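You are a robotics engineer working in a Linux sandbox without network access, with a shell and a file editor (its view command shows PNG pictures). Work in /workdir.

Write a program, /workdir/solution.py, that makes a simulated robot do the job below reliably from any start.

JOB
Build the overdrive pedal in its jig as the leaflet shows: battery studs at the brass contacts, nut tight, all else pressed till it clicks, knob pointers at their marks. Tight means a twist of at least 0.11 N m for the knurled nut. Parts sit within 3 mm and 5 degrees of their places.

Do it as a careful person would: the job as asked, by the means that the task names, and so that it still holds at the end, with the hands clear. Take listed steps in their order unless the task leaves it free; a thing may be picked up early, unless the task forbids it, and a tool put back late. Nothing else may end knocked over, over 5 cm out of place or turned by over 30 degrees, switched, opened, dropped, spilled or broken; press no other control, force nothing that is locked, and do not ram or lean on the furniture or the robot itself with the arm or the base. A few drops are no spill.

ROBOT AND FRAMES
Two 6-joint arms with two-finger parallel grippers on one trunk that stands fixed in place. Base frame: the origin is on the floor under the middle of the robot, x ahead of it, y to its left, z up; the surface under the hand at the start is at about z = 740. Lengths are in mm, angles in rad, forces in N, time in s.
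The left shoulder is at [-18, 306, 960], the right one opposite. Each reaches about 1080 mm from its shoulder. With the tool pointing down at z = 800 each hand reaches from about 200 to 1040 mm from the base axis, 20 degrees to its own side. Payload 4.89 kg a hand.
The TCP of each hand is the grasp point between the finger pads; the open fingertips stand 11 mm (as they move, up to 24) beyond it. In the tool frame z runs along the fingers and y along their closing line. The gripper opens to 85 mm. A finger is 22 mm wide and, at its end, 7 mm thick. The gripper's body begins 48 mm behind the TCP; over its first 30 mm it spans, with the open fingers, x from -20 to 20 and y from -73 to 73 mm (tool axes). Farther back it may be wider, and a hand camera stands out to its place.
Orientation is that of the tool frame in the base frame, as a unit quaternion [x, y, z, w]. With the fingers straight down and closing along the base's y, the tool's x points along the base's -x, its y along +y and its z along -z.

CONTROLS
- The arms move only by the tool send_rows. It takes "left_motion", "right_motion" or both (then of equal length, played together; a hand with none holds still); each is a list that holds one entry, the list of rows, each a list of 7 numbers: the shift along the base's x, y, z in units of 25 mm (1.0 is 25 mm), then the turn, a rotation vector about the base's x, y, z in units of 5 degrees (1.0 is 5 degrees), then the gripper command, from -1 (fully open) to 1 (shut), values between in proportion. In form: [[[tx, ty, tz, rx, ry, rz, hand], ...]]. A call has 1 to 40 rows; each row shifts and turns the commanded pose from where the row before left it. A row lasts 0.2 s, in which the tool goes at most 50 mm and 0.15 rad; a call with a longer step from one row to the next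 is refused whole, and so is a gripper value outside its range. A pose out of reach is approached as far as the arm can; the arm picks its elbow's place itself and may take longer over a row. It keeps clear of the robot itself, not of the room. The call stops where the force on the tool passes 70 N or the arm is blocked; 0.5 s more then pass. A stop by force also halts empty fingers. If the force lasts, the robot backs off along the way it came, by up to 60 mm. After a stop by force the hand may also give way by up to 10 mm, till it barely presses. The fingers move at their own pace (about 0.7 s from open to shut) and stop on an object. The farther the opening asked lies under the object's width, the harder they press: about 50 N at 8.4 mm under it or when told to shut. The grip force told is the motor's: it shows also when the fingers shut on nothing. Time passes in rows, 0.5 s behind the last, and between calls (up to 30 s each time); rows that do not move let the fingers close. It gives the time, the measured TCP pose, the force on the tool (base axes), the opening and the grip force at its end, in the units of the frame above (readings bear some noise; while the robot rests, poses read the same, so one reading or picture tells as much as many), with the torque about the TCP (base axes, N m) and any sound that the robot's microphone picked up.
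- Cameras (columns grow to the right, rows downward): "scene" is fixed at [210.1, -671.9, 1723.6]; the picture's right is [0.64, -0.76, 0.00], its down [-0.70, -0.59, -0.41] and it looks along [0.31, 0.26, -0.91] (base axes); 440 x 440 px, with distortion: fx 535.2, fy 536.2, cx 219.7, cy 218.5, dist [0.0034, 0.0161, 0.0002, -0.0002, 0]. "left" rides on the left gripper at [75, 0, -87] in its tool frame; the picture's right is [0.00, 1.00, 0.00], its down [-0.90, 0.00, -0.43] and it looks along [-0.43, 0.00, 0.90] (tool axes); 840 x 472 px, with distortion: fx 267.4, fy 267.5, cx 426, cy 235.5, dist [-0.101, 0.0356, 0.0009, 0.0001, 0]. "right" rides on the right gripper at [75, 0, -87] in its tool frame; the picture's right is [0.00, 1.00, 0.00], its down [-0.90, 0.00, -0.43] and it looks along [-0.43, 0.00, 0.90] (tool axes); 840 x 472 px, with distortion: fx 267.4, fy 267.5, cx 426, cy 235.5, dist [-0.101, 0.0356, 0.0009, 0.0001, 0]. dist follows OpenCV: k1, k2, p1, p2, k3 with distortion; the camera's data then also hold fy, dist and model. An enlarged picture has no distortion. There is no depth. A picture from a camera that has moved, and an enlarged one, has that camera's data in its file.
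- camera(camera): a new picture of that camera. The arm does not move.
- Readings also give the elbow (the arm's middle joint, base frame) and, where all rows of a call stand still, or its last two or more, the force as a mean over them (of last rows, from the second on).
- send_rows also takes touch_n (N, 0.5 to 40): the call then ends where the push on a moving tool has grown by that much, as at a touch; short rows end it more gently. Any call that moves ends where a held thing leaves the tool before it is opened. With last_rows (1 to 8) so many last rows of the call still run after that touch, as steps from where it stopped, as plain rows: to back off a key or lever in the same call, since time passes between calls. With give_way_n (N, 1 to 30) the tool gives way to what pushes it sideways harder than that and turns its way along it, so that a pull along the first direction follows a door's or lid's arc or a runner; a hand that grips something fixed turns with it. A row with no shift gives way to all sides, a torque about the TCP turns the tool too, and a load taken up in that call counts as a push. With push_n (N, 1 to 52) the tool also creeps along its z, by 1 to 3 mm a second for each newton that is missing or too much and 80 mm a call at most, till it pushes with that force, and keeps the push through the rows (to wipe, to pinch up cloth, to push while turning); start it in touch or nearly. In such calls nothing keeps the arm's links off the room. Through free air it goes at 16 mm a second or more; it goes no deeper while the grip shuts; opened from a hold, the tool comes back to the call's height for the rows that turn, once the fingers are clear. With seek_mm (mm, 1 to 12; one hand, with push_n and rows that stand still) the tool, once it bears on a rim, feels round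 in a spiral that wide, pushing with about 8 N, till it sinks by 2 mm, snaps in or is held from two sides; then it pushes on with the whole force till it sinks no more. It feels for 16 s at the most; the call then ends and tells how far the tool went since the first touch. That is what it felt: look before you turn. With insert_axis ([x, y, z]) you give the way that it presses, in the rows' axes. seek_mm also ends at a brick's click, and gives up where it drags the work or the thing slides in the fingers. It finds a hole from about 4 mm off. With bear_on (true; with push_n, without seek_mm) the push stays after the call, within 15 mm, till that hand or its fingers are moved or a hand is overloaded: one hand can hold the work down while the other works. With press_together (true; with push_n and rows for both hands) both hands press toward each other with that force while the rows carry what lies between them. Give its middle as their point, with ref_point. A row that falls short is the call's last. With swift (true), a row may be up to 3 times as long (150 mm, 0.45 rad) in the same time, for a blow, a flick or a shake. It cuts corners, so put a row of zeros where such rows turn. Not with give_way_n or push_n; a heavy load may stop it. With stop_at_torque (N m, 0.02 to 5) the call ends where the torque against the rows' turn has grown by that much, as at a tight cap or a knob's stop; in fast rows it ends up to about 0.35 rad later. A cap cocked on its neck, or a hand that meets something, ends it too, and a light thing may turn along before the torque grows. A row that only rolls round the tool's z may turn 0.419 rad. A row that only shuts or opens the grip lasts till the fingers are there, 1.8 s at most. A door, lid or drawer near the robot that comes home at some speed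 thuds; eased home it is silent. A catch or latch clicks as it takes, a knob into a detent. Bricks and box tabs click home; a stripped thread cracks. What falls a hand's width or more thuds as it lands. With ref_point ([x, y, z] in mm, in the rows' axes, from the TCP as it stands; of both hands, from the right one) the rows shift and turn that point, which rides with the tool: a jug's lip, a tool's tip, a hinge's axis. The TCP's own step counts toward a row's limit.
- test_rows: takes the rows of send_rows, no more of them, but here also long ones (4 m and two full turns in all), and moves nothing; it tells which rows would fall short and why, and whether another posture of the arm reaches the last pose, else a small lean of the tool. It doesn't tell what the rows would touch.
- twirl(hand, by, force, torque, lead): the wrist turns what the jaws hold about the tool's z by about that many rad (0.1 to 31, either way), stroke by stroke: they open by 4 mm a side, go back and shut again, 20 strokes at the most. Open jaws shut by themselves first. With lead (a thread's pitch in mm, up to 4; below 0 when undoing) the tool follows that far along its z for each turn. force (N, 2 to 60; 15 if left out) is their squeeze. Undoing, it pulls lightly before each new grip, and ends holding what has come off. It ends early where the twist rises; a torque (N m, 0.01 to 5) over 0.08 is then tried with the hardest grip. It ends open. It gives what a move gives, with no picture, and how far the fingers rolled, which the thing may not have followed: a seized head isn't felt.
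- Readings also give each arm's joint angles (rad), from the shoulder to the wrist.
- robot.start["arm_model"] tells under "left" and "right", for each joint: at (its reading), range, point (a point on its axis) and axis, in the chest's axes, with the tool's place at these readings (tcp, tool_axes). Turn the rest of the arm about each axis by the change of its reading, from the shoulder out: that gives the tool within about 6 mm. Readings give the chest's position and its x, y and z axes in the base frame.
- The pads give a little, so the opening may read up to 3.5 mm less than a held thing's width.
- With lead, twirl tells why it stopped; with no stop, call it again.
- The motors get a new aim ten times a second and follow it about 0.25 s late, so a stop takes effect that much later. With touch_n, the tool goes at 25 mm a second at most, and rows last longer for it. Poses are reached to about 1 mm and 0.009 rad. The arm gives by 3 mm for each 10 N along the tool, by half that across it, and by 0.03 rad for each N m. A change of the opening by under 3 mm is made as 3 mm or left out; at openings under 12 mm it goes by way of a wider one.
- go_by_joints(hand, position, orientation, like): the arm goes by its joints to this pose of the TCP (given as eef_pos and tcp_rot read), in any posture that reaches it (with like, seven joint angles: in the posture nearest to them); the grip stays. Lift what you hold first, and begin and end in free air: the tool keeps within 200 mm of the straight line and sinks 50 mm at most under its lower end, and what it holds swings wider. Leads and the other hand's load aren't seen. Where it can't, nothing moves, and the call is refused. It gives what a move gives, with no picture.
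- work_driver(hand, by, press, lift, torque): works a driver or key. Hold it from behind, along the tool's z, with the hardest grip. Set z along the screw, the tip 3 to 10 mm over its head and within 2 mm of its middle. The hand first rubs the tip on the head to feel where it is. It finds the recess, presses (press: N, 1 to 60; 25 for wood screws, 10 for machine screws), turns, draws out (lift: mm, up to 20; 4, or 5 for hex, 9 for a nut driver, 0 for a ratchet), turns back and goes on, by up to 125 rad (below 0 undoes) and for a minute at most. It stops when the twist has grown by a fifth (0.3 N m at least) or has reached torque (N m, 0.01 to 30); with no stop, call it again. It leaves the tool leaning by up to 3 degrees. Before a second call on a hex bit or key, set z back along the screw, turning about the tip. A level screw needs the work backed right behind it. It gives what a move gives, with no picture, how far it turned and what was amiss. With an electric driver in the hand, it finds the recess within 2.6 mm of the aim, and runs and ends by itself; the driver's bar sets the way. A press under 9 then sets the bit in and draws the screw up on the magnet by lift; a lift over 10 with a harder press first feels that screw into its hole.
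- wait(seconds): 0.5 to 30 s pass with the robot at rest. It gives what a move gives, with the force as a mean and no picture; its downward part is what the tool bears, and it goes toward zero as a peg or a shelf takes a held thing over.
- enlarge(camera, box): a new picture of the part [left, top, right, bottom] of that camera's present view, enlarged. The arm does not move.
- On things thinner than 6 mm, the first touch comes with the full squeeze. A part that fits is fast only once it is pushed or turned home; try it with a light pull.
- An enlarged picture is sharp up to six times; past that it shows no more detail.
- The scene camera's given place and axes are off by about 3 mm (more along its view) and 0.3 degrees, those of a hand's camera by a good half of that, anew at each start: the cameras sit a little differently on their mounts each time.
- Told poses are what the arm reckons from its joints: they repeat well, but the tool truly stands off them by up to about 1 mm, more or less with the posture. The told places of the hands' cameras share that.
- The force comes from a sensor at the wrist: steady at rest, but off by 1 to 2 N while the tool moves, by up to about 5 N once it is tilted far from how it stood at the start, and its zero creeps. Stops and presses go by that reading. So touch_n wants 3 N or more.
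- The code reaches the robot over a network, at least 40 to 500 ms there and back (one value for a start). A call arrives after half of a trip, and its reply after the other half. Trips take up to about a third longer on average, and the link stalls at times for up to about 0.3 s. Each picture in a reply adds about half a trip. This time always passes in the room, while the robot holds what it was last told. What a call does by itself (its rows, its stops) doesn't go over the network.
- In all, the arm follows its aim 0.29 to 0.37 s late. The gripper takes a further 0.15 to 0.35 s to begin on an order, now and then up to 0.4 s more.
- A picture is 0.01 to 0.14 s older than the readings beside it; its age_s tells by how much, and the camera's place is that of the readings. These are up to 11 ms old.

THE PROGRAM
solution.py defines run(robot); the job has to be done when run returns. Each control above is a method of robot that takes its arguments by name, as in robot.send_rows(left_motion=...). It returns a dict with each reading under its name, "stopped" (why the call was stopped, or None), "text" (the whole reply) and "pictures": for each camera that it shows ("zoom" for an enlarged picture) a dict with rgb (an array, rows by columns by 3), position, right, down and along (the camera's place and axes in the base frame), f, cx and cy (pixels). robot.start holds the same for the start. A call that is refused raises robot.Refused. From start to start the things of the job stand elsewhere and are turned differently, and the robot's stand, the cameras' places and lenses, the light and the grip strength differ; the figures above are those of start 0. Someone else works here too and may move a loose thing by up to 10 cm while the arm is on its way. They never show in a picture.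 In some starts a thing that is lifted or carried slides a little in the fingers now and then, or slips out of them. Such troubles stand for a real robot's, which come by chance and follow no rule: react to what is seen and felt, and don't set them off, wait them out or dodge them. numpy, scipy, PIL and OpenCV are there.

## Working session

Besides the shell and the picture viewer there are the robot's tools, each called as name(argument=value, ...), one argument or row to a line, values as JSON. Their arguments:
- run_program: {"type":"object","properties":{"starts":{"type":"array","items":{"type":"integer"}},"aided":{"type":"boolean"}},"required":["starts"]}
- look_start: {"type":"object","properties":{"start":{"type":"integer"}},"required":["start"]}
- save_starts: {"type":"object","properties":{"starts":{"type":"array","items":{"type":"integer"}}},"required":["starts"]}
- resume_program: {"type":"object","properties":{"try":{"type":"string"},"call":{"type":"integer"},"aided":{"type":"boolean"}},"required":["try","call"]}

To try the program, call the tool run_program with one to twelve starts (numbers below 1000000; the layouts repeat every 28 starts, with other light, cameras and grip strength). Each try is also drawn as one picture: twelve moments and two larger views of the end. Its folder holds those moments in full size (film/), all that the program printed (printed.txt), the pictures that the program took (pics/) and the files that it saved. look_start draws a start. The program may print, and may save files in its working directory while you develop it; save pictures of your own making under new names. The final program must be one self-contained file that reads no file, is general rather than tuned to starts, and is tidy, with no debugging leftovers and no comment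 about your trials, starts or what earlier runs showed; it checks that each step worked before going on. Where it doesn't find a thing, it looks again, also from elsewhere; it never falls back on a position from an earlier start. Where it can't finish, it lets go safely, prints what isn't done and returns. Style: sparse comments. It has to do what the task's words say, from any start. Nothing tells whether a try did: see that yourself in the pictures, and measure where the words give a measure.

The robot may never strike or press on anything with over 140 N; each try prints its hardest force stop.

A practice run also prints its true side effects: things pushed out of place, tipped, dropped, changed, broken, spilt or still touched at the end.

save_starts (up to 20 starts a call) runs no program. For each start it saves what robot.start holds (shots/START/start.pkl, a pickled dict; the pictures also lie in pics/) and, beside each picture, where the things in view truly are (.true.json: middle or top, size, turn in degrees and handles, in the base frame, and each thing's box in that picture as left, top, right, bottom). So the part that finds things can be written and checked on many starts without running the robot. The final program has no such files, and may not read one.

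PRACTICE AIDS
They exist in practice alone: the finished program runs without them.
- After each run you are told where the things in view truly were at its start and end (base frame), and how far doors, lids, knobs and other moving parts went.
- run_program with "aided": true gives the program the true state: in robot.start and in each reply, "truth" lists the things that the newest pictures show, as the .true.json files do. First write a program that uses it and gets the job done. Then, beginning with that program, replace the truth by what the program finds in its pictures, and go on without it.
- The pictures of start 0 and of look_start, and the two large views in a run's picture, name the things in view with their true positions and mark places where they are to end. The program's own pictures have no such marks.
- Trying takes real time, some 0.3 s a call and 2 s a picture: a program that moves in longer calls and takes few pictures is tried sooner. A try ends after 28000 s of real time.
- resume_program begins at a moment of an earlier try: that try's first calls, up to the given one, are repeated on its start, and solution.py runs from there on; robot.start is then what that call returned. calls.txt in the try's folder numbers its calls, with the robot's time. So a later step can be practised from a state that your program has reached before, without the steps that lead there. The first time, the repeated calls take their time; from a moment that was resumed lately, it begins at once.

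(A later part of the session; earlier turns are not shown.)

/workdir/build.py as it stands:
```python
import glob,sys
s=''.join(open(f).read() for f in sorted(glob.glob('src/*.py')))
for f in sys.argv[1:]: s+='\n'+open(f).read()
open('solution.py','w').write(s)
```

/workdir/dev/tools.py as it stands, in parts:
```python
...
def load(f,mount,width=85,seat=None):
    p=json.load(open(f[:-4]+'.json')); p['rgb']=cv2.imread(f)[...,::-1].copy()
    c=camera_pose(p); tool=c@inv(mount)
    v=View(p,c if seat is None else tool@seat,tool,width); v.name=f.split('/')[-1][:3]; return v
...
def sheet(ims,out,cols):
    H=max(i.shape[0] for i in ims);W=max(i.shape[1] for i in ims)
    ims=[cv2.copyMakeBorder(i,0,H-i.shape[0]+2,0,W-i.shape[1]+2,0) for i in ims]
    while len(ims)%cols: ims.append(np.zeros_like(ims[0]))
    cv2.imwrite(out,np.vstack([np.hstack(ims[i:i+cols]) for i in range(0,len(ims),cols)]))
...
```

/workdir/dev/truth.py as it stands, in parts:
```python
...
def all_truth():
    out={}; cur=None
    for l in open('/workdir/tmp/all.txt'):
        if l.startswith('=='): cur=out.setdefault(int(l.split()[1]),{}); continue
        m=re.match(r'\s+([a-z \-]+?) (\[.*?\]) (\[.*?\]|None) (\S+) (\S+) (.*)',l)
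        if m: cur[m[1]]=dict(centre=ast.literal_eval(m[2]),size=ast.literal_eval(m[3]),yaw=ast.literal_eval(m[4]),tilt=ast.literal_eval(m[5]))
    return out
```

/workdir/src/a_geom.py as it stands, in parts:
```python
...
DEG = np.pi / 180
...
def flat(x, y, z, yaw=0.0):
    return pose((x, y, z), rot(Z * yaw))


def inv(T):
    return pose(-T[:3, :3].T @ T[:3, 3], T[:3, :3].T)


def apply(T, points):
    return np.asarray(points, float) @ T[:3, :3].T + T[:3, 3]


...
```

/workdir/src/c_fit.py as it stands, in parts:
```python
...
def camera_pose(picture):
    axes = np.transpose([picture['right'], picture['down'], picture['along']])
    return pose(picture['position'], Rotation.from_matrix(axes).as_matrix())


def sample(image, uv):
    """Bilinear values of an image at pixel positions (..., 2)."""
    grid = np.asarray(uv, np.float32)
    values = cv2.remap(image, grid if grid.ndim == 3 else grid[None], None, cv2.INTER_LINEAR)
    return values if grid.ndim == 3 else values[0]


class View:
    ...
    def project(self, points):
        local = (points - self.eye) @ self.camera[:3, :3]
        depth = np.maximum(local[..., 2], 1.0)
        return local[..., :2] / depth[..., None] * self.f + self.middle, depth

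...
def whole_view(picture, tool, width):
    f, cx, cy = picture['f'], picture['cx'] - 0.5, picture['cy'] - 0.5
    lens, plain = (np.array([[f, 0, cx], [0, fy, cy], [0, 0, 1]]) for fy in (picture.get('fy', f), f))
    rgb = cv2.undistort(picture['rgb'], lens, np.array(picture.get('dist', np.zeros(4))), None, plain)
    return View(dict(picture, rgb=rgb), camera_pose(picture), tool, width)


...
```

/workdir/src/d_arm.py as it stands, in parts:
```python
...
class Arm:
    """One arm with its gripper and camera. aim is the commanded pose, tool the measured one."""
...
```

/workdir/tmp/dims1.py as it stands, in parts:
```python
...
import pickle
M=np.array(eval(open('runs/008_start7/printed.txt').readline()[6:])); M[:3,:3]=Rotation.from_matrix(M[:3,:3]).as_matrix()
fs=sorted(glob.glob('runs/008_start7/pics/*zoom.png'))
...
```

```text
TRUTH {'block battery': {'name': 'block battery', 'centre': [359.0, 290.0, 759.0], 'size': [46.0, 26.0, 17.0], 'yaw': 42.0, 'tilt': 0, 'foot_top_z': [751.0, 768.0]}, 'circuit board': {'name': 'circuit board', 'centre': [336.0, 193.0, 772.0], 'size': [46.0, 81.0, 43.0], 'yaw': 85.0, 'tilt': 0, 'foot_top_z': [751.0, 794.0]}, 'amplifier chip': {'name': 'amplifier chip', 'centre': [308.0, 12.0, 744.0], 'size': [20.0, 9.0, 9.0], 'yaw': -179.0, 'tilt': 90, 'foot_top_z': [740.0, 749.0]}, 'pedal cover': {'name': 'pedal cover', 'centre': [580.0, -106.0, 762.0], 'size': [56.0, 126.0, 28.0], 'yaw': -2.0, 'tilt': 17, 'foot_top_z': [740.0, 784.0]}, 'knurled nut': {'name': 'knurled nut', 'centre': [309.0, -175.0, 752.0], 'size': [25.0, 25.0, 9.0], 'yaw': -87.0, 'tilt': 90, 'foot_top_z': [737.0, 767.0]}, 'foot switch cap': {'name': 'foot switch cap', 'centre': [585.0, -295.0, 746.0], 'size': [21.0, 21.0, 12.0], 'yaw': 161.0, 'tilt': 0, 'foot_top_z': [740.0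, 752.0]}, 'red knob': {'name': 'red knob', 'centre': [413.0, -231.0, 759.0], 'size': [16.0, 16.0, 16.0], 'yaw': 162.0, 'tilt': 0, 'foot_top_z': [751.0, 767.0]}, 'yellow knob': {'name': 'yellow knob', 'centre': [465.0, -324.0, 759.0], 'size': [16.0, 16.0, 16.0], 'yaw': -118.0, 'tilt': 0, 'foot_top_z': [751.0, 767.0]}, 'blue knob': {'name': 'blue knob', 'centre': [505.0, -257.0, 759.0], 'size': [16.0, 16.0, 16.0], 'yaw': 53.0, 'tilt': 0, 'foot_top_z': [751.0, 767.0]}, 'pedal leaflet': {'name': 'pedal leaflet', 'centre': [736.0, -24.0, 873.0], 'size': [420.0, 193.0, 265.0], 'yaw': -94.0, 'tilt': 0, 'foot_top_z': [740.0, 1005.0]}, 'pedal base plate': {'name': 'pedal base plate', 'centre': [466.0, -21.0, 760.0], 'size': [56.0, 126.0, 18.0], 'yaw': -90.0, 'tilt': 0, 'foot_top_z': [751.0, 769.0]}, 'yellow kids t-shirt': {'name': 'yellow kids t-shirt', 'centre': [662.0, 427.0, 767.0], 'corners': [[553.0, 430.0, 743.0], [730.0, 320.0, 784.0], [796.0, 406.0, 746.0], [628.0, 552.0, 745.0]], 'top_z': 827.0, 'own_corners': [[593.0, 442.0, 741.0], [728.0, 537.0, 747.0], [738.0, 400.0, 742.0], [660.0, 414.0, 741.0]], 'lies_open': 0.2, 'neck': [724.0, 399.0, 746.0]}, 'pedal kit board': {'name': 'pedal kit board', 'centre': [446.0, -21.0, 749.0], 'size': [660.0, 250.0, 18.0], 'yaw': -90.0, 'tilt': 0, 'foot_top_z': [740.0, 758.0]}}

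start 14: the program ran to its end; ended at 55 s after 55 calls; force stops 0; side effects: none; picture: runs/014_start14/film.png
truly, at the start (base frame, mm): block battery middle [489.0, -232.0, 759.0], turned 49.0 degrees; circuit board middle [475.0, -391.0, 779.0], turned -90.0 degrees; amplifier chip middle [419.0, -573.0, 755.0], turned -127.0 degrees; pedal cover middle [526.0, -612.0, 765.0], turned -96.0 degrees; knurled nut middle [407.0, -646.0, 755.0], turned 74.0 degrees; foot switch cap middle [523.0, -818.0, 757.0], turned 31.0 degrees; red knob middle [473.0, -674.0, 759.0], turned -79.0 degrees; yellow knob middle [429.0, -861.0, 748.0], turned 2.0 degrees; blue knob middle [518.0, -719.0, 759.0], turned 37.0 degrees; yellow kids t-shirt middle [662.0, -73.0, 767.0], its own corners (two of the hem, then the upper outer ends) [[593.0, -57.0, 741.0], [728.0, 37.0, 747.0], [739.0, -99.0, 742.0], [660.0, -86.0, 741.0]], the middle of its top edge [724.0, -101.0, 746.0], 20% lying open; pedal base plate middle [466.0, -521.0, 760.0], turned -90.0 degrees; pedal kit board middle [446.0, -521.0, 749.0], turned -90.0 degrees; pedal leaflet middle [751.0, -611.0, 873.0], turned -91.0 degrees
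truly, at the end (base frame, mm): block battery middle [489.0, -232.0, 759.0], turned 49.0 degrees; circuit board middle [475.0, -391.0, 779.0], turned -90.0 degrees; amplifier chip middle [419.0, -573.0, 755.0], turned -127.0 degrees; pedal cover middle [526.0, -612.0, 765.0], turned -96.0 degrees; knurled nut middle [407.0, -646.0, 755.0], turned 74.0 degrees; foot switch cap middle [523.0, -818.0, 757.0], turned 31.0 degrees; red knob middle [473.0, -674.0, 759.0], turned -79.0 degrees; yellow knob middle [429.0, -861.0, 748.0], turned 2.0 degrees; blue knob middle [518.0, -719.0, 759.0], turned 37.0 degrees; pedal base plate middle [466.0, -521.0, 760.0], turned -90.0 degrees; pedal kit board middle [446.0, -521.0, 749.0], turned -90.0 degrees; yellow kids t-shirt middle [662.0, -73.0, 767.0], its own corners (two of the hem, then the upper outer ends) [[593.0, -57.0, 741.0], [728.0, 37.0, 747.0], [739.0, -99.0, 742.0], [660.0, -86.0, 741.0]], the middle of its top edge [724.0, -101.0, 746.0], 20% lying open; pedal leaflet middle [751.0, -611.0, 873.0], turned -91.0 degrees
 [751.0, 768.0]} | 85.2 53.1
PIC part block battery {'name': 'block battery', 'centre': [489.0, -232.0, 759.0], 'size': [46.0, 26.0, 17.0], 'yaw': 49.0, 'tilt': 0, 'foot_top_z': [751.0, 768.0]} | 85.2 55.0
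TRUTH {'block battery': {'name': 'block battery', 'centre': [489.0, -232.0, 759.0], 'size': [46.0, 26.0, 17.0], 'yaw': 49.0, 'tilt': 0, 'foot_top_z': [751.0, 768.0]}, 'circuit board': {'name': 'circuit board', 'centre': [475.0, -391.0, 779.0], 'size': [46.0, 81.0, 43.0], 'yaw': -90.0, 'tilt': 0, 'foot_top_z': [758.0, 801.0]}, 'amplifier chip': {'name': 'amplifier chip', 'centre': [419.0, -573.0, 755.0], 'size': [20.0, 9.0, 9.0], 'yaw': -127.0, 'tilt': 0, 'foot_top_z': [751.0, 760.0]}, 'pedal cover': {'name': 'pedal cover', 'centre': [526.0, -612.0, 765.0], 'size': [56.0, 126.0, 28.0], 'yaw': -96.0, 'tilt': 0, 'foot_top_z': [751.0, 779.0]}, 'knurled nut': {'name': 'knurled nut', 'centre': [407.0, -646.0, 755.0], 'size': [25.0, 25.0, 9.0], 'yaw': 74.0, 'tilt': 0, 'foot_top_z': [751.0, 760.0]}, 'foot switch cap': {'name': 'foot switch cap', 'centre': [523.0, -818.0, 757.0], 'size': [21.0, 21.0, 12.0], 'yaw': 31.0, 'tilt': 0, 'foot_top_z': [751.0, 763.0]}, 'red knob': {'name': 'red knob', 'centre': [473.0, -674.0, 759.0], 'size': [16.0, 16.0, 16.0], 'yaw': -79.0, 'tilt': 0, 'foot_top_z': [751.0, 767.0]}, 'yellow knob': {'name': 'yellow knob', 'centre': [429.0, -861.0, 748.0], 'size': [16.0, 16.0, 16.0], 'yaw': 2.0, 'tilt': 90, 'foot_top_z': [738.0, 758.0]}, 'blue knob': {'name': 'blue knob', 'centre': [518.0, -719.0, 759.0], 'size': [16.0, 16.0, 16.0], 'yaw': 37.0, 'tilt': 0, 'foot_top_z': [751.0, 767.0]}, 'yellow kids t-shirt': {'name': 'yellow kids t-shirt', 'centre': [662.0, -73.0, 767.0], 'corners': [[553.0, -70.0, 743.0], [730.0, -180.0, 784.0], [796.0, -94.0, 746.0], [628.0, 53.0, 745.0]], 'top_z': 827.0, 'own_corners': [[593.0, -57.0, 741.0], [728.0, 37.0, 747.0], [739.0, -99.0, 742.0], [660.0, -86.0, 741.0]], 'lies_open': 0.2, 'neck': [724.0, -101.0, 746.0]}, 'pedal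 base plate': {'name': 'pedal base plate', 'centre': [466.0, -521.0, 760.0], 'size': [56.0, 126.0, 18.0], 'yaw': -90.0, 'tilt': 0, 'foot_top_z': [751.0, 769.0]}, 'pedal kit board': {'name': 'pedal kit board', 'centre': [446.0, -521.0, 749.0], 'size': [660.0, 250.0, 18.0], 'yaw': -90.0, 'tilt': 0, 'foot_top_z': [740.0, 758.0]}, 'pedal leaflet': {'name': 'pedal leaflet', 'centre': [751.0, -611.0, 873.0], 'size': [420.0, 193.0, 265.0], 'yaw': -91.0, 'tilt': 0, 'foot_top_z': [740.0, 1005.0]}}

start 16: the program ran to its end; ended at 46 s after 35 calls; force stops 0; side effects: none; picture: runs/014_start16/film.png
truly, at the start (base frame, mm): block battery middle [459.0, -142.0, 759.0], turned 13.0 degrees; circuit board middle [346.0, -239.0, 772.0], turned 23.0 degrees; amplifier chip middle [447.0, -532.0, 755.0], turned 94.0 degrees; pedal cover middle [501.0, -305.0, 765.0], turned 171.0 degrees; knurled nut middle [315.0, -559.0, 750.0], turned 114.0 degrees; foot switch cap middle [501.0, -713.0, 757.0], turned 66.0 degrees; red knob middle [422.0, -623.0, 759.0], turned -129.0 degrees; yellow knob middle [337.0, -708.0, 759.0], turned 37.0 degrees; blue knob middle [502.0, -632.0, 759.0], turned 115.0 degrees; yellow kids t-shirt middle [662.0, 27.0, 767.0], its own corners (two of the hem, then the upper outer ends) [[593.0, 43.0, 741.0], [728.0, 137.0, 747.0], [738.0, 1.0, 742.0], [660.0, 14.0, 741.0]], the middle of its top edge [724.0, -1.0, 746.0], 20% lying open
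truly, at the end (base frame, mm): block battery middle [459.0, -142.0, 759.0], turned 13.0 degrees; circuit board middle [346.0, -239.0, 772.0], turned 23.0 degrees; amplifier chip middle [447.0, -532.0, 755.0], turned 94.0 degrees; pedal cover middle [501.0, -305.0, 765.0], turned 171.0 degrees; knurled nut middle [315.0, -559.0, 750.0], turned 114.0 degrees; foot switch cap middle [501.0, -713.0, 757.0], turned 66.0 degrees; red knob middle [422.0, -623.0, 759.0], turned -129.0 degrees; yellow knob middle [337.0, -708.0, 759.0], turned 37.0 degrees; blue knob middle [502.0, -632.0, 759.0], turned 115.0 degrees; pedal base plate middle [466.0, -421.0, 760.0], turned -90.0 degrees; pedal kit board middle [446.0, -421.0, 749.0], turned -90.0 degrees; pedal leaflet middle [697.0, -382.0, 873.0], turned -88.0 degrees; yellow kids t-shirt middle [662.0, 27.0, 767.0], its own corners (two of the hem, then the upper outer ends) [[593.0, 43.0, 741.0], [728.0, 137.0, 747.0], [738.0, 1.0, 742.0], [660.0, 14.0, 741.0]], the middle of its top edge [724.0, -1.0, 746.0], 20% lying open
_top_z': [751.0, 768.0]} | 85.0 42.5
PIC part block battery {'name': 'block battery', 'centre': [459.0, -142.0, 759.0], 'size': [46.0, 26.0, 17.0], 'yaw': 13.0, 'tilt': 0, 'foot_top_z': [751.0, 768.0]} | 85.0 45.2
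TRUTH {'block battery': {'name': 'block battery', 'centre': [459.0, -142.0, 759.0], 'size': [46.0, 26.0, 17.0], 'yaw': 13.0, 'tilt': 0, 'foot_top_z': [751.0, 768.0]}, 'circuit board': {'name': 'circuit board', 'centre': [346.0, -239.0, 772.0], 'size': [46.0, 81.0, 43.0], 'yaw': 23.0, 'tilt': 0, 'foot_top_z': [751.0, 794.0]}, 'amplifier chip': {'name': 'amplifier chip', 'centre': [447.0, -532.0, 755.0], 'size': [20.0, 9.0, 9.0], 'yaw': 94.0, 'tilt': 0, 'foot_top_z': [751.0, 760.0]}, 'pedal cover': {'name': 'pedal cover', 'centre': [501.0, -305.0, 765.0], 'size': [56.0, 126.0, 28.0], 'yaw': 171.0, 'tilt': 0, 'foot_top_z': [751.0, 779.0]}, 'knurled nut': {'name': 'knurled nut', 'centre': [315.0, -559.0, 750.0], 'size': [25.0, 25.0, 9.0], 'yaw': 114.0, 'tilt': 32, 'foot_top_z': [738.0, 763.0]}, 'foot switch cap': {'name': 'foot switch cap', 'centre': [501.0, -713.0, 757.0], 'size': [21.0, 21.0, 12.0], 'yaw': 66.0, 'tilt': 0, 'foot_top_z': [751.0, 763.0]}, 'red knob': {'name': 'red knob', 'centre': [422.0, -623.0, 759.0], 'size': [16.0, 16.0, 16.0], 'yaw': -129.0, 'tilt': 0, 'foot_top_z': [751.0, 767.0]}, 'yellow knob': {'name': 'yellow knob', 'centre': [337.0, -708.0, 759.0], 'size': [16.0, 16.0, 16.0], 'yaw': 37.0, 'tilt': 0, 'foot_top_z': [751.0, 767.0]}, 'blue knob': {'name': 'blue knob', 'centre': [502.0, -632.0, 759.0], 'size': [16.0, 16.0, 16.0], 'yaw': 115.0, 'tilt': 0, 'foot_top_z': [751.0, 767.0]}, 'yellow kids t-shirt': {'name': 'yellow kids t-shirt', 'centre': [662.0, 27.0, 767.0], 'corners': [[553.0, 30.0, 743.0], [730.0, -80.0, 784.0], [796.0, 6.0, 746.0], [628.0, 153.0, 745.0]], 'top_z': 827.0, 'own_corners': [[593.0, 43.0, 741.0], [728.0, 137.0, 747.0], [738.0, 1.0, 742.0], [660.0, 14.0, 741.0]], 'lies_open': 0.2, 'neck': [724.0, -1.0, 746.0]}, 'pedal base plate':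 {'name': 'pedal base plate', 'centre': [466.0, -421.0, 760.0], 'size': [56.0, 126.0, 18.0], 'yaw': -90.0, 'tilt': 0, 'foot_top_z': [751.0, 769.0]}, 'pedal kit board': {'name': 'pedal kit board', 'centre': [446.0, -421.0, 749.0], 'size': [660.0, 250.0, 18.0], 'yaw': -90.0, 'tilt': 0, 'foot_top_z': [740.0, 758.0]}, 'pedal leaflet': {'name': 'pedal leaflet', 'centre': [697.0, -382.0, 873.0], 'size': [420.0, 193.0, 265.0], 'yaw': -88.0, 'tilt': 0, 'foot_top_z': [740.0, 1005.0]}}

start 19: the program ran to its end; ended at 32 s after 35 calls; force stops 0; side effects: none; picture: runs/014_start19/film.png
truly, at the start (base frame, mm): block battery middle [492.0, 100.0, 759.0], turned -8.0 degrees; circuit board middle [526.0, -9.0, 771.0], turned -28.0 degrees; amplifier chip middle [682.0, -171.0, 750.0], turned 36.0 degrees; pedal cover middle [776.0, -177.0, 765.0], turned 111.0 degrees; knurled nut middle [839.0, -308.0, 755.0], turned 153.0 degrees; foot switch cap middle [1048.0, -188.0, 757.0], turned 144.0 degrees; red knob middle [900.0, -220.0, 759.0], turned -72.0 degrees; yellow knob middle [966.0, -267.0, 759.0], turned -155.0 degrees; blue knob middle [914.0, -173.0, 759.0], turned 154.0 degrees; yellow kids t-shirt middle [591.0, 417.0, 767.0], its own corners (two of the hem, then the upper outer ends) [[531.0, 379.0, 741.0], [559.0, 541.0, 747.0], [663.0, 452.0, 742.0], [599.0, 406.0, 741.0]], the middle of its top edge [654.0, 441.0, 746.0], 20% lying open
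truly, at the end (base frame, mm): block battery middle [492.0, 100.0, 759.0], turned -8.0 degrees; circuit board middle [526.0, -9.0, 771.0], turned -28.0 degrees; amplifier chip middle [682.0, -171.0, 750.0], turned 36.0 degrees; pedal cover middle [776.0, -177.0, 765.0], turned 111.0 degrees; knurled nut middle [839.0, -308.0, 755.0], turned 153.0 degrees; foot switch cap middle [1048.0, -188.0, 757.0], turned 144.0 degrees; red knob middle [900.0, -220.0, 759.0], turned -72.0 degrees; yellow knob middle [966.0, -267.0, 759.0], turned -155.0 degrees; blue knob middle [914.0, -173.0, 759.0], turned 154.0 degrees; pedal kit board middle [754.0, -53.0, 749.0], turned -45.0 degrees; pedal base plate middle [769.0, -39.0, 760.0], turned -45.0 degrees; pedal leaflet middle [907.0, 176.0, 873.0], turned -38.0 degrees
 [740.0, 802.0]} | 85.1 29.6
PIC part circuit board {'name': 'circuit board', 'centre': [526.0, -9.0, 771.0], 'size': [46.0, 81.0, 43.0], 'yaw': -28.0, 'tilt': 13, 'foot_top_z': [740.0, 802.0]} | 85.1 31.4
TRUTH {'block battery': {'name': 'block battery', 'centre': [492.0, 100.0, 759.0], 'size': [46.0, 26.0, 17.0], 'yaw': -8.0, 'tilt': 0, 'foot_top_z': [751.0, 768.0]}, 'circuit board': {'name': 'circuit board', 'centre': [526.0, -9.0, 771.0], 'size': [46.0, 81.0, 43.0], 'yaw': -28.0, 'tilt': 13, 'foot_top_z': [740.0, 802.0]}, 'amplifier chip': {'name': 'amplifier chip', 'centre': [682.0, -171.0, 750.0], 'size': [20.0, 9.0, 9.0], 'yaw': 36.0, 'tilt': 90, 'foot_top_z': [740.0, 760.0]}, 'pedal cover': {'name': 'pedal cover', 'centre': [776.0, -177.0, 765.0], 'size': [56.0, 126.0, 28.0], 'yaw': 111.0, 'tilt': 0, 'foot_top_z': [751.0, 779.0]}, 'knurled nut': {'name': 'knurled nut', 'centre': [839.0, -308.0, 755.0], 'size': [25.0, 25.0, 9.0], 'yaw': 153.0, 'tilt': 0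, 'foot_top_z': [751.0, 760.0]}, 'foot switch cap': {'name': 'foot switch cap', 'centre': [1048.0, -188.0, 757.0], 'size': [21.0, 21.0, 12.0], 'yaw': 144.0, 'tilt': 0, 'foot_top_z': [751.0, 763.0]}, 'red knob': {'name': 'red knob', 'centre': [900.0, -220.0, 759.0], 'size': [16.0, 16.0, 16.0], 'yaw': -72.0, 'tilt': 0, 'foot_top_z': [751.0, 767.0]}, 'yellow knob': {'name': 'yellow knob', 'centre': [966.0, -267.0, 759.0], 'size': [16.0, 16.0, 16.0], 'yaw': -155.0, 'tilt': 0, 'foot_top_z': [751.0, 767.0]}, 'blue knob': {'name': 'blue knob', 'centre': [914.0, -173.0, 759.0], 'size': [16.0, 16.0, 16.0], 'yaw': 154.0, 'tilt': 0, 'foot_top_z': [751.0, 767.0]}, 'yellow kids t-shirt': {'name': 'yellow kids t-shirt', 'centre': [591.0, 417.0, 767.0], 'corners': [[511.0, 341.0, 743.0], [714.0, 389.0, 784.0], [700.0, 496.0, 746.0], [478.0, 481.0, 745.0]], 'top_z': 827.0, 'own_corners': [[531.0, 379.0, 741.0], [559.0, 541.0, 747.0], [663.0, 452.0, 742.0], [599.0, 406.0, 741.0]], 'lies_open': 0.2, 'neck': [654.0, 441.0, 746.0]}, 'pedal base plate': {'name': 'pedal base plate', 'centre': [769.0, -39.0, 760.0], 'size': [56.0, 126.0, 18.0], 'yaw': -45.0, 'tilt': 0, 'foot_top_z': [751.0, 769.0]}, 'pedal kit board': {'name': 'pedal kit board', 'centre': [754.0, -53.0, 749.0], 'size': [660.0, 250.0, 18.0], 'yaw': -45.0, 'tilt': 0, 'foot_top_z': [740.0, 758.0]}, 'pedal leaflet': {'name': 'pedal leaflet', 'centre': [907.0, 176.0, 873.0], 'size': [420.0, 193.0, 265.0], 'yaw': -38.0, 'tilt': 0, 'foot_top_z': [740.0, 1005.0]}}
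```

```bash
cd /workdir; ls runs
```

```text
003_start1
004_start1
005_start7
006_start0
006_start8
007_start15
008_start7
009_start23
010_start23
011_start23
012_start23
013_start23
014_start0
014_start11
014_start12
014_start14
014_start16
014_start19
014_start2
014_start4
014_start5
014_start6
014_start8
014_start9
```

```bash
cd /workdir
cat > dev/data.py <<'EOF'
import glob,re,ast,json,pickle
from dev.tools import *
def dataset(n,run='014'):
    d=f'/workdir/runs/{run}_start{n}'; st=pickle.load(open(f'/workdir/shots/{n%28}/start.pkl','rb'))
    class R: start=st
    A=Arm(R,'right',dict(st))
    files=[f for f in sorted(glob.glob(d+'/pics/*.png')) if not f.split('/')[-1].startswith('000')]
    L=[l for l in open(d+'/printed.txt')]; P=[l for l in L if l.startswith('PIC')]
    out=dict(wide=[],tile=[],jig=[],part={},arm=A)
    assert len(P)==len(files),(len(P),len(files))
    for l,f in zip(P,files):
        tag=l.split()[1]
        if tag=='wide':
            p=json.load(open(f[:-4]+'.json')); p['rgb']=cv2.imread(f)[...,::-1].copy(); v=whole_view(p,camera_pose(p)@inv(A.told_mount),85)
        else: v=load(f,A.told_mount)
        v.file=f
        if tag=='part':
            t=ast.literal_eval(l[l.index('{'):l.rindex('}')+1]); out['part'].setdefault(t['name'],[t,[]])[1].append(v)
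        else: out[tag].append(v)
    T=[l for l in L if l.startswith('TRUTH')]
    from dev.truth import all_truth
    out['truth']=ast.literal_eval(T[0][6:]) if T else all_truth()[n]
    t=out['truth']['pedal base plate']; out['J']=flat(*t['centre'][:2],751,t['yaw']*DEG)
    return out
SETS=[0,2,4,5,6,8,9,11,12,14,16,19]
EOF
cat > tmp/t3.py <<'EOF'
from dev.data import *
def mosaic(views,J,cell=0.8):
    xs,ys=np.arange(-470,470,cell),np.arange(240,-230,-cell)
    g=apply(J,np.stack([*np.meshgrid(xs,ys),np.full((len(ys),len(xs)),0.)],-1))
    out=np.zeros(g.shape,np.float32); best=np.zeros(g.shape[:2])
    for v in views:
        uv,_=v.project(g); m=np.minimum(uv,np.array(v.rgb.shape[1::-1])-1-uv).min(-1)
        k=m>best; out[k]=sample(v.rgb,uv)[k]; best=np.maximum(best,m)
    return out.astype(np.uint8)
ims=[]
for n in (4,12):
    D=dataset(n)
    for k in (0,6): ims.append(cv2.resize(mosaic(D['tile'][k:k+6],D['J'])[...,::-1],None,fx=.8,fy=.8,interpolation=cv2.INTER_AREA))
sheet(ims,'tmp/m.png',2)
EOF
python3 build.py; ./py tmp/t3.py
```

```text
(no output)
```

View /workdir/tmp/m.png

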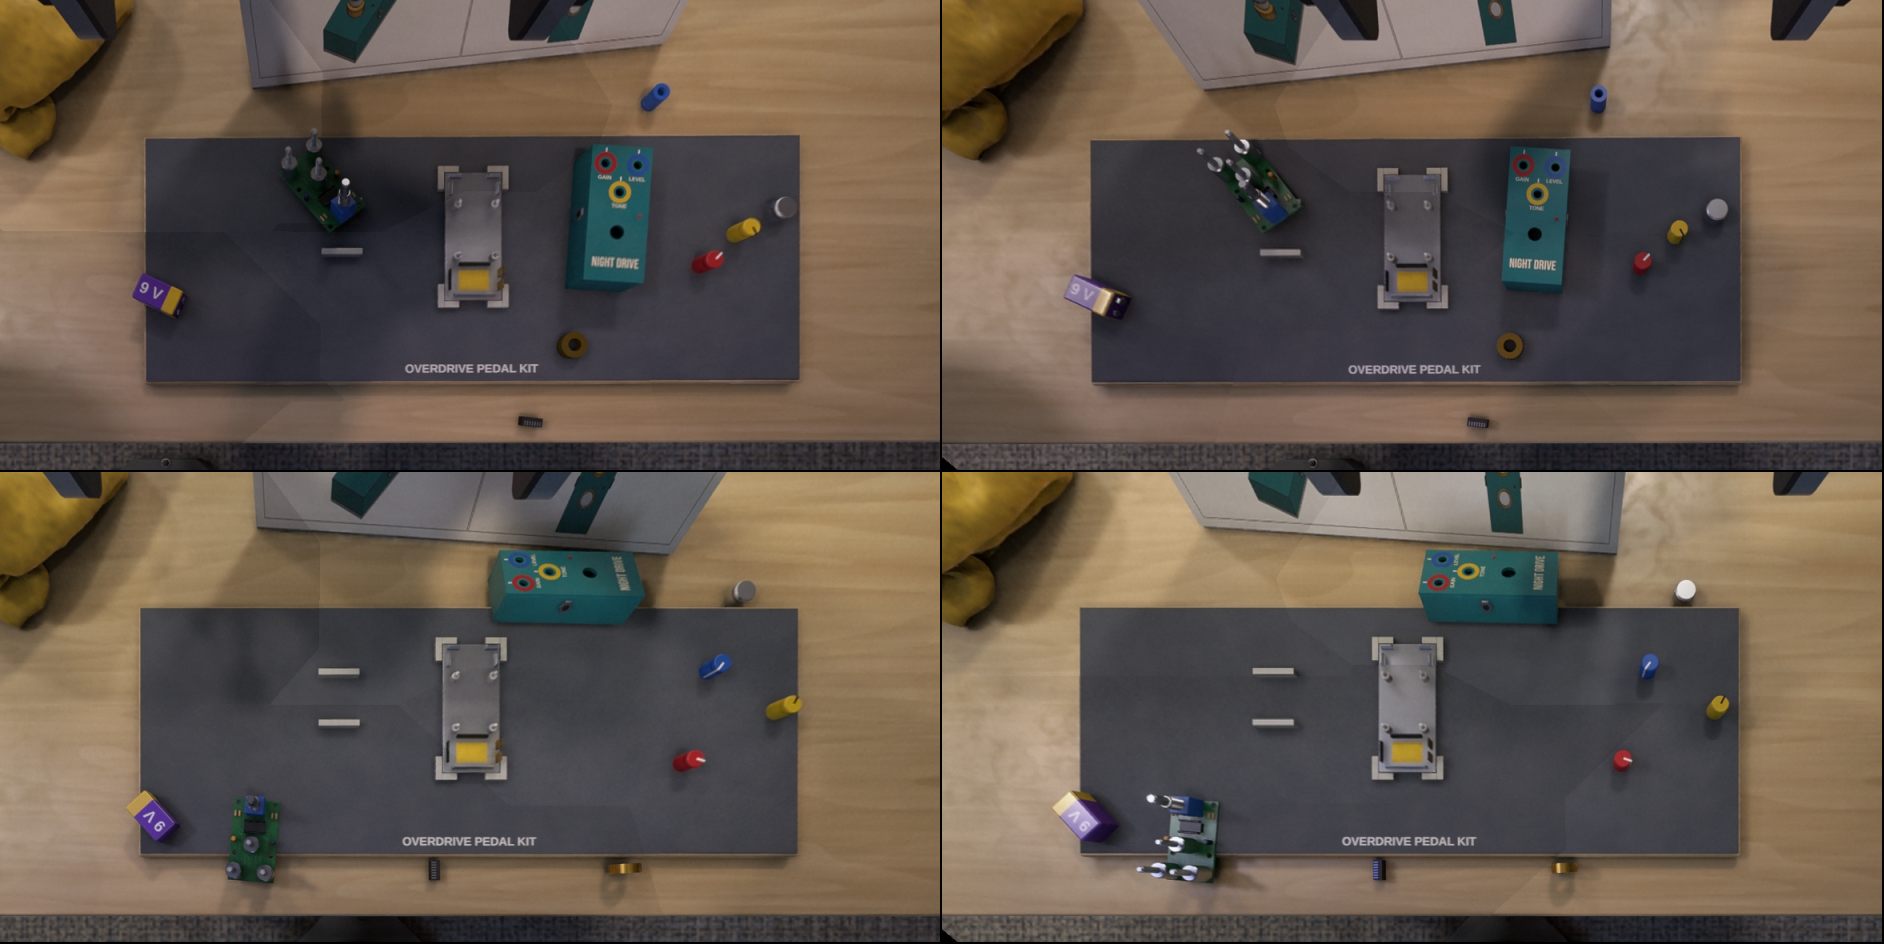

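```bash
cd /workdir && ls && wc -l src/*.py dev/*.py
```

```text
__pycache__
build.py
dev
lib0.py
mont.py
pics
py
runs
shots
solution.py
src
start0
tmp
   92 src/a_geom.py
  153 src/b_shape.py
   85 src/b_sparts.py
  176 src/c_fit.py
  173 src/d_arm.py
   89 src/e_bench.py
    1 dev/_lay.py
    9 dev/_res.py
   26 dev/collect.py
   38 dev/collect2.py
   25 dev/data.py
   24 dev/e1.py
   23 dev/e2.py
   40 dev/e3.py
   20 dev/mkres.py
   20 dev/mock.py
   76 dev/phys.py
   47 dev/tools.py
    8 dev/truth.py
 1125 total
```

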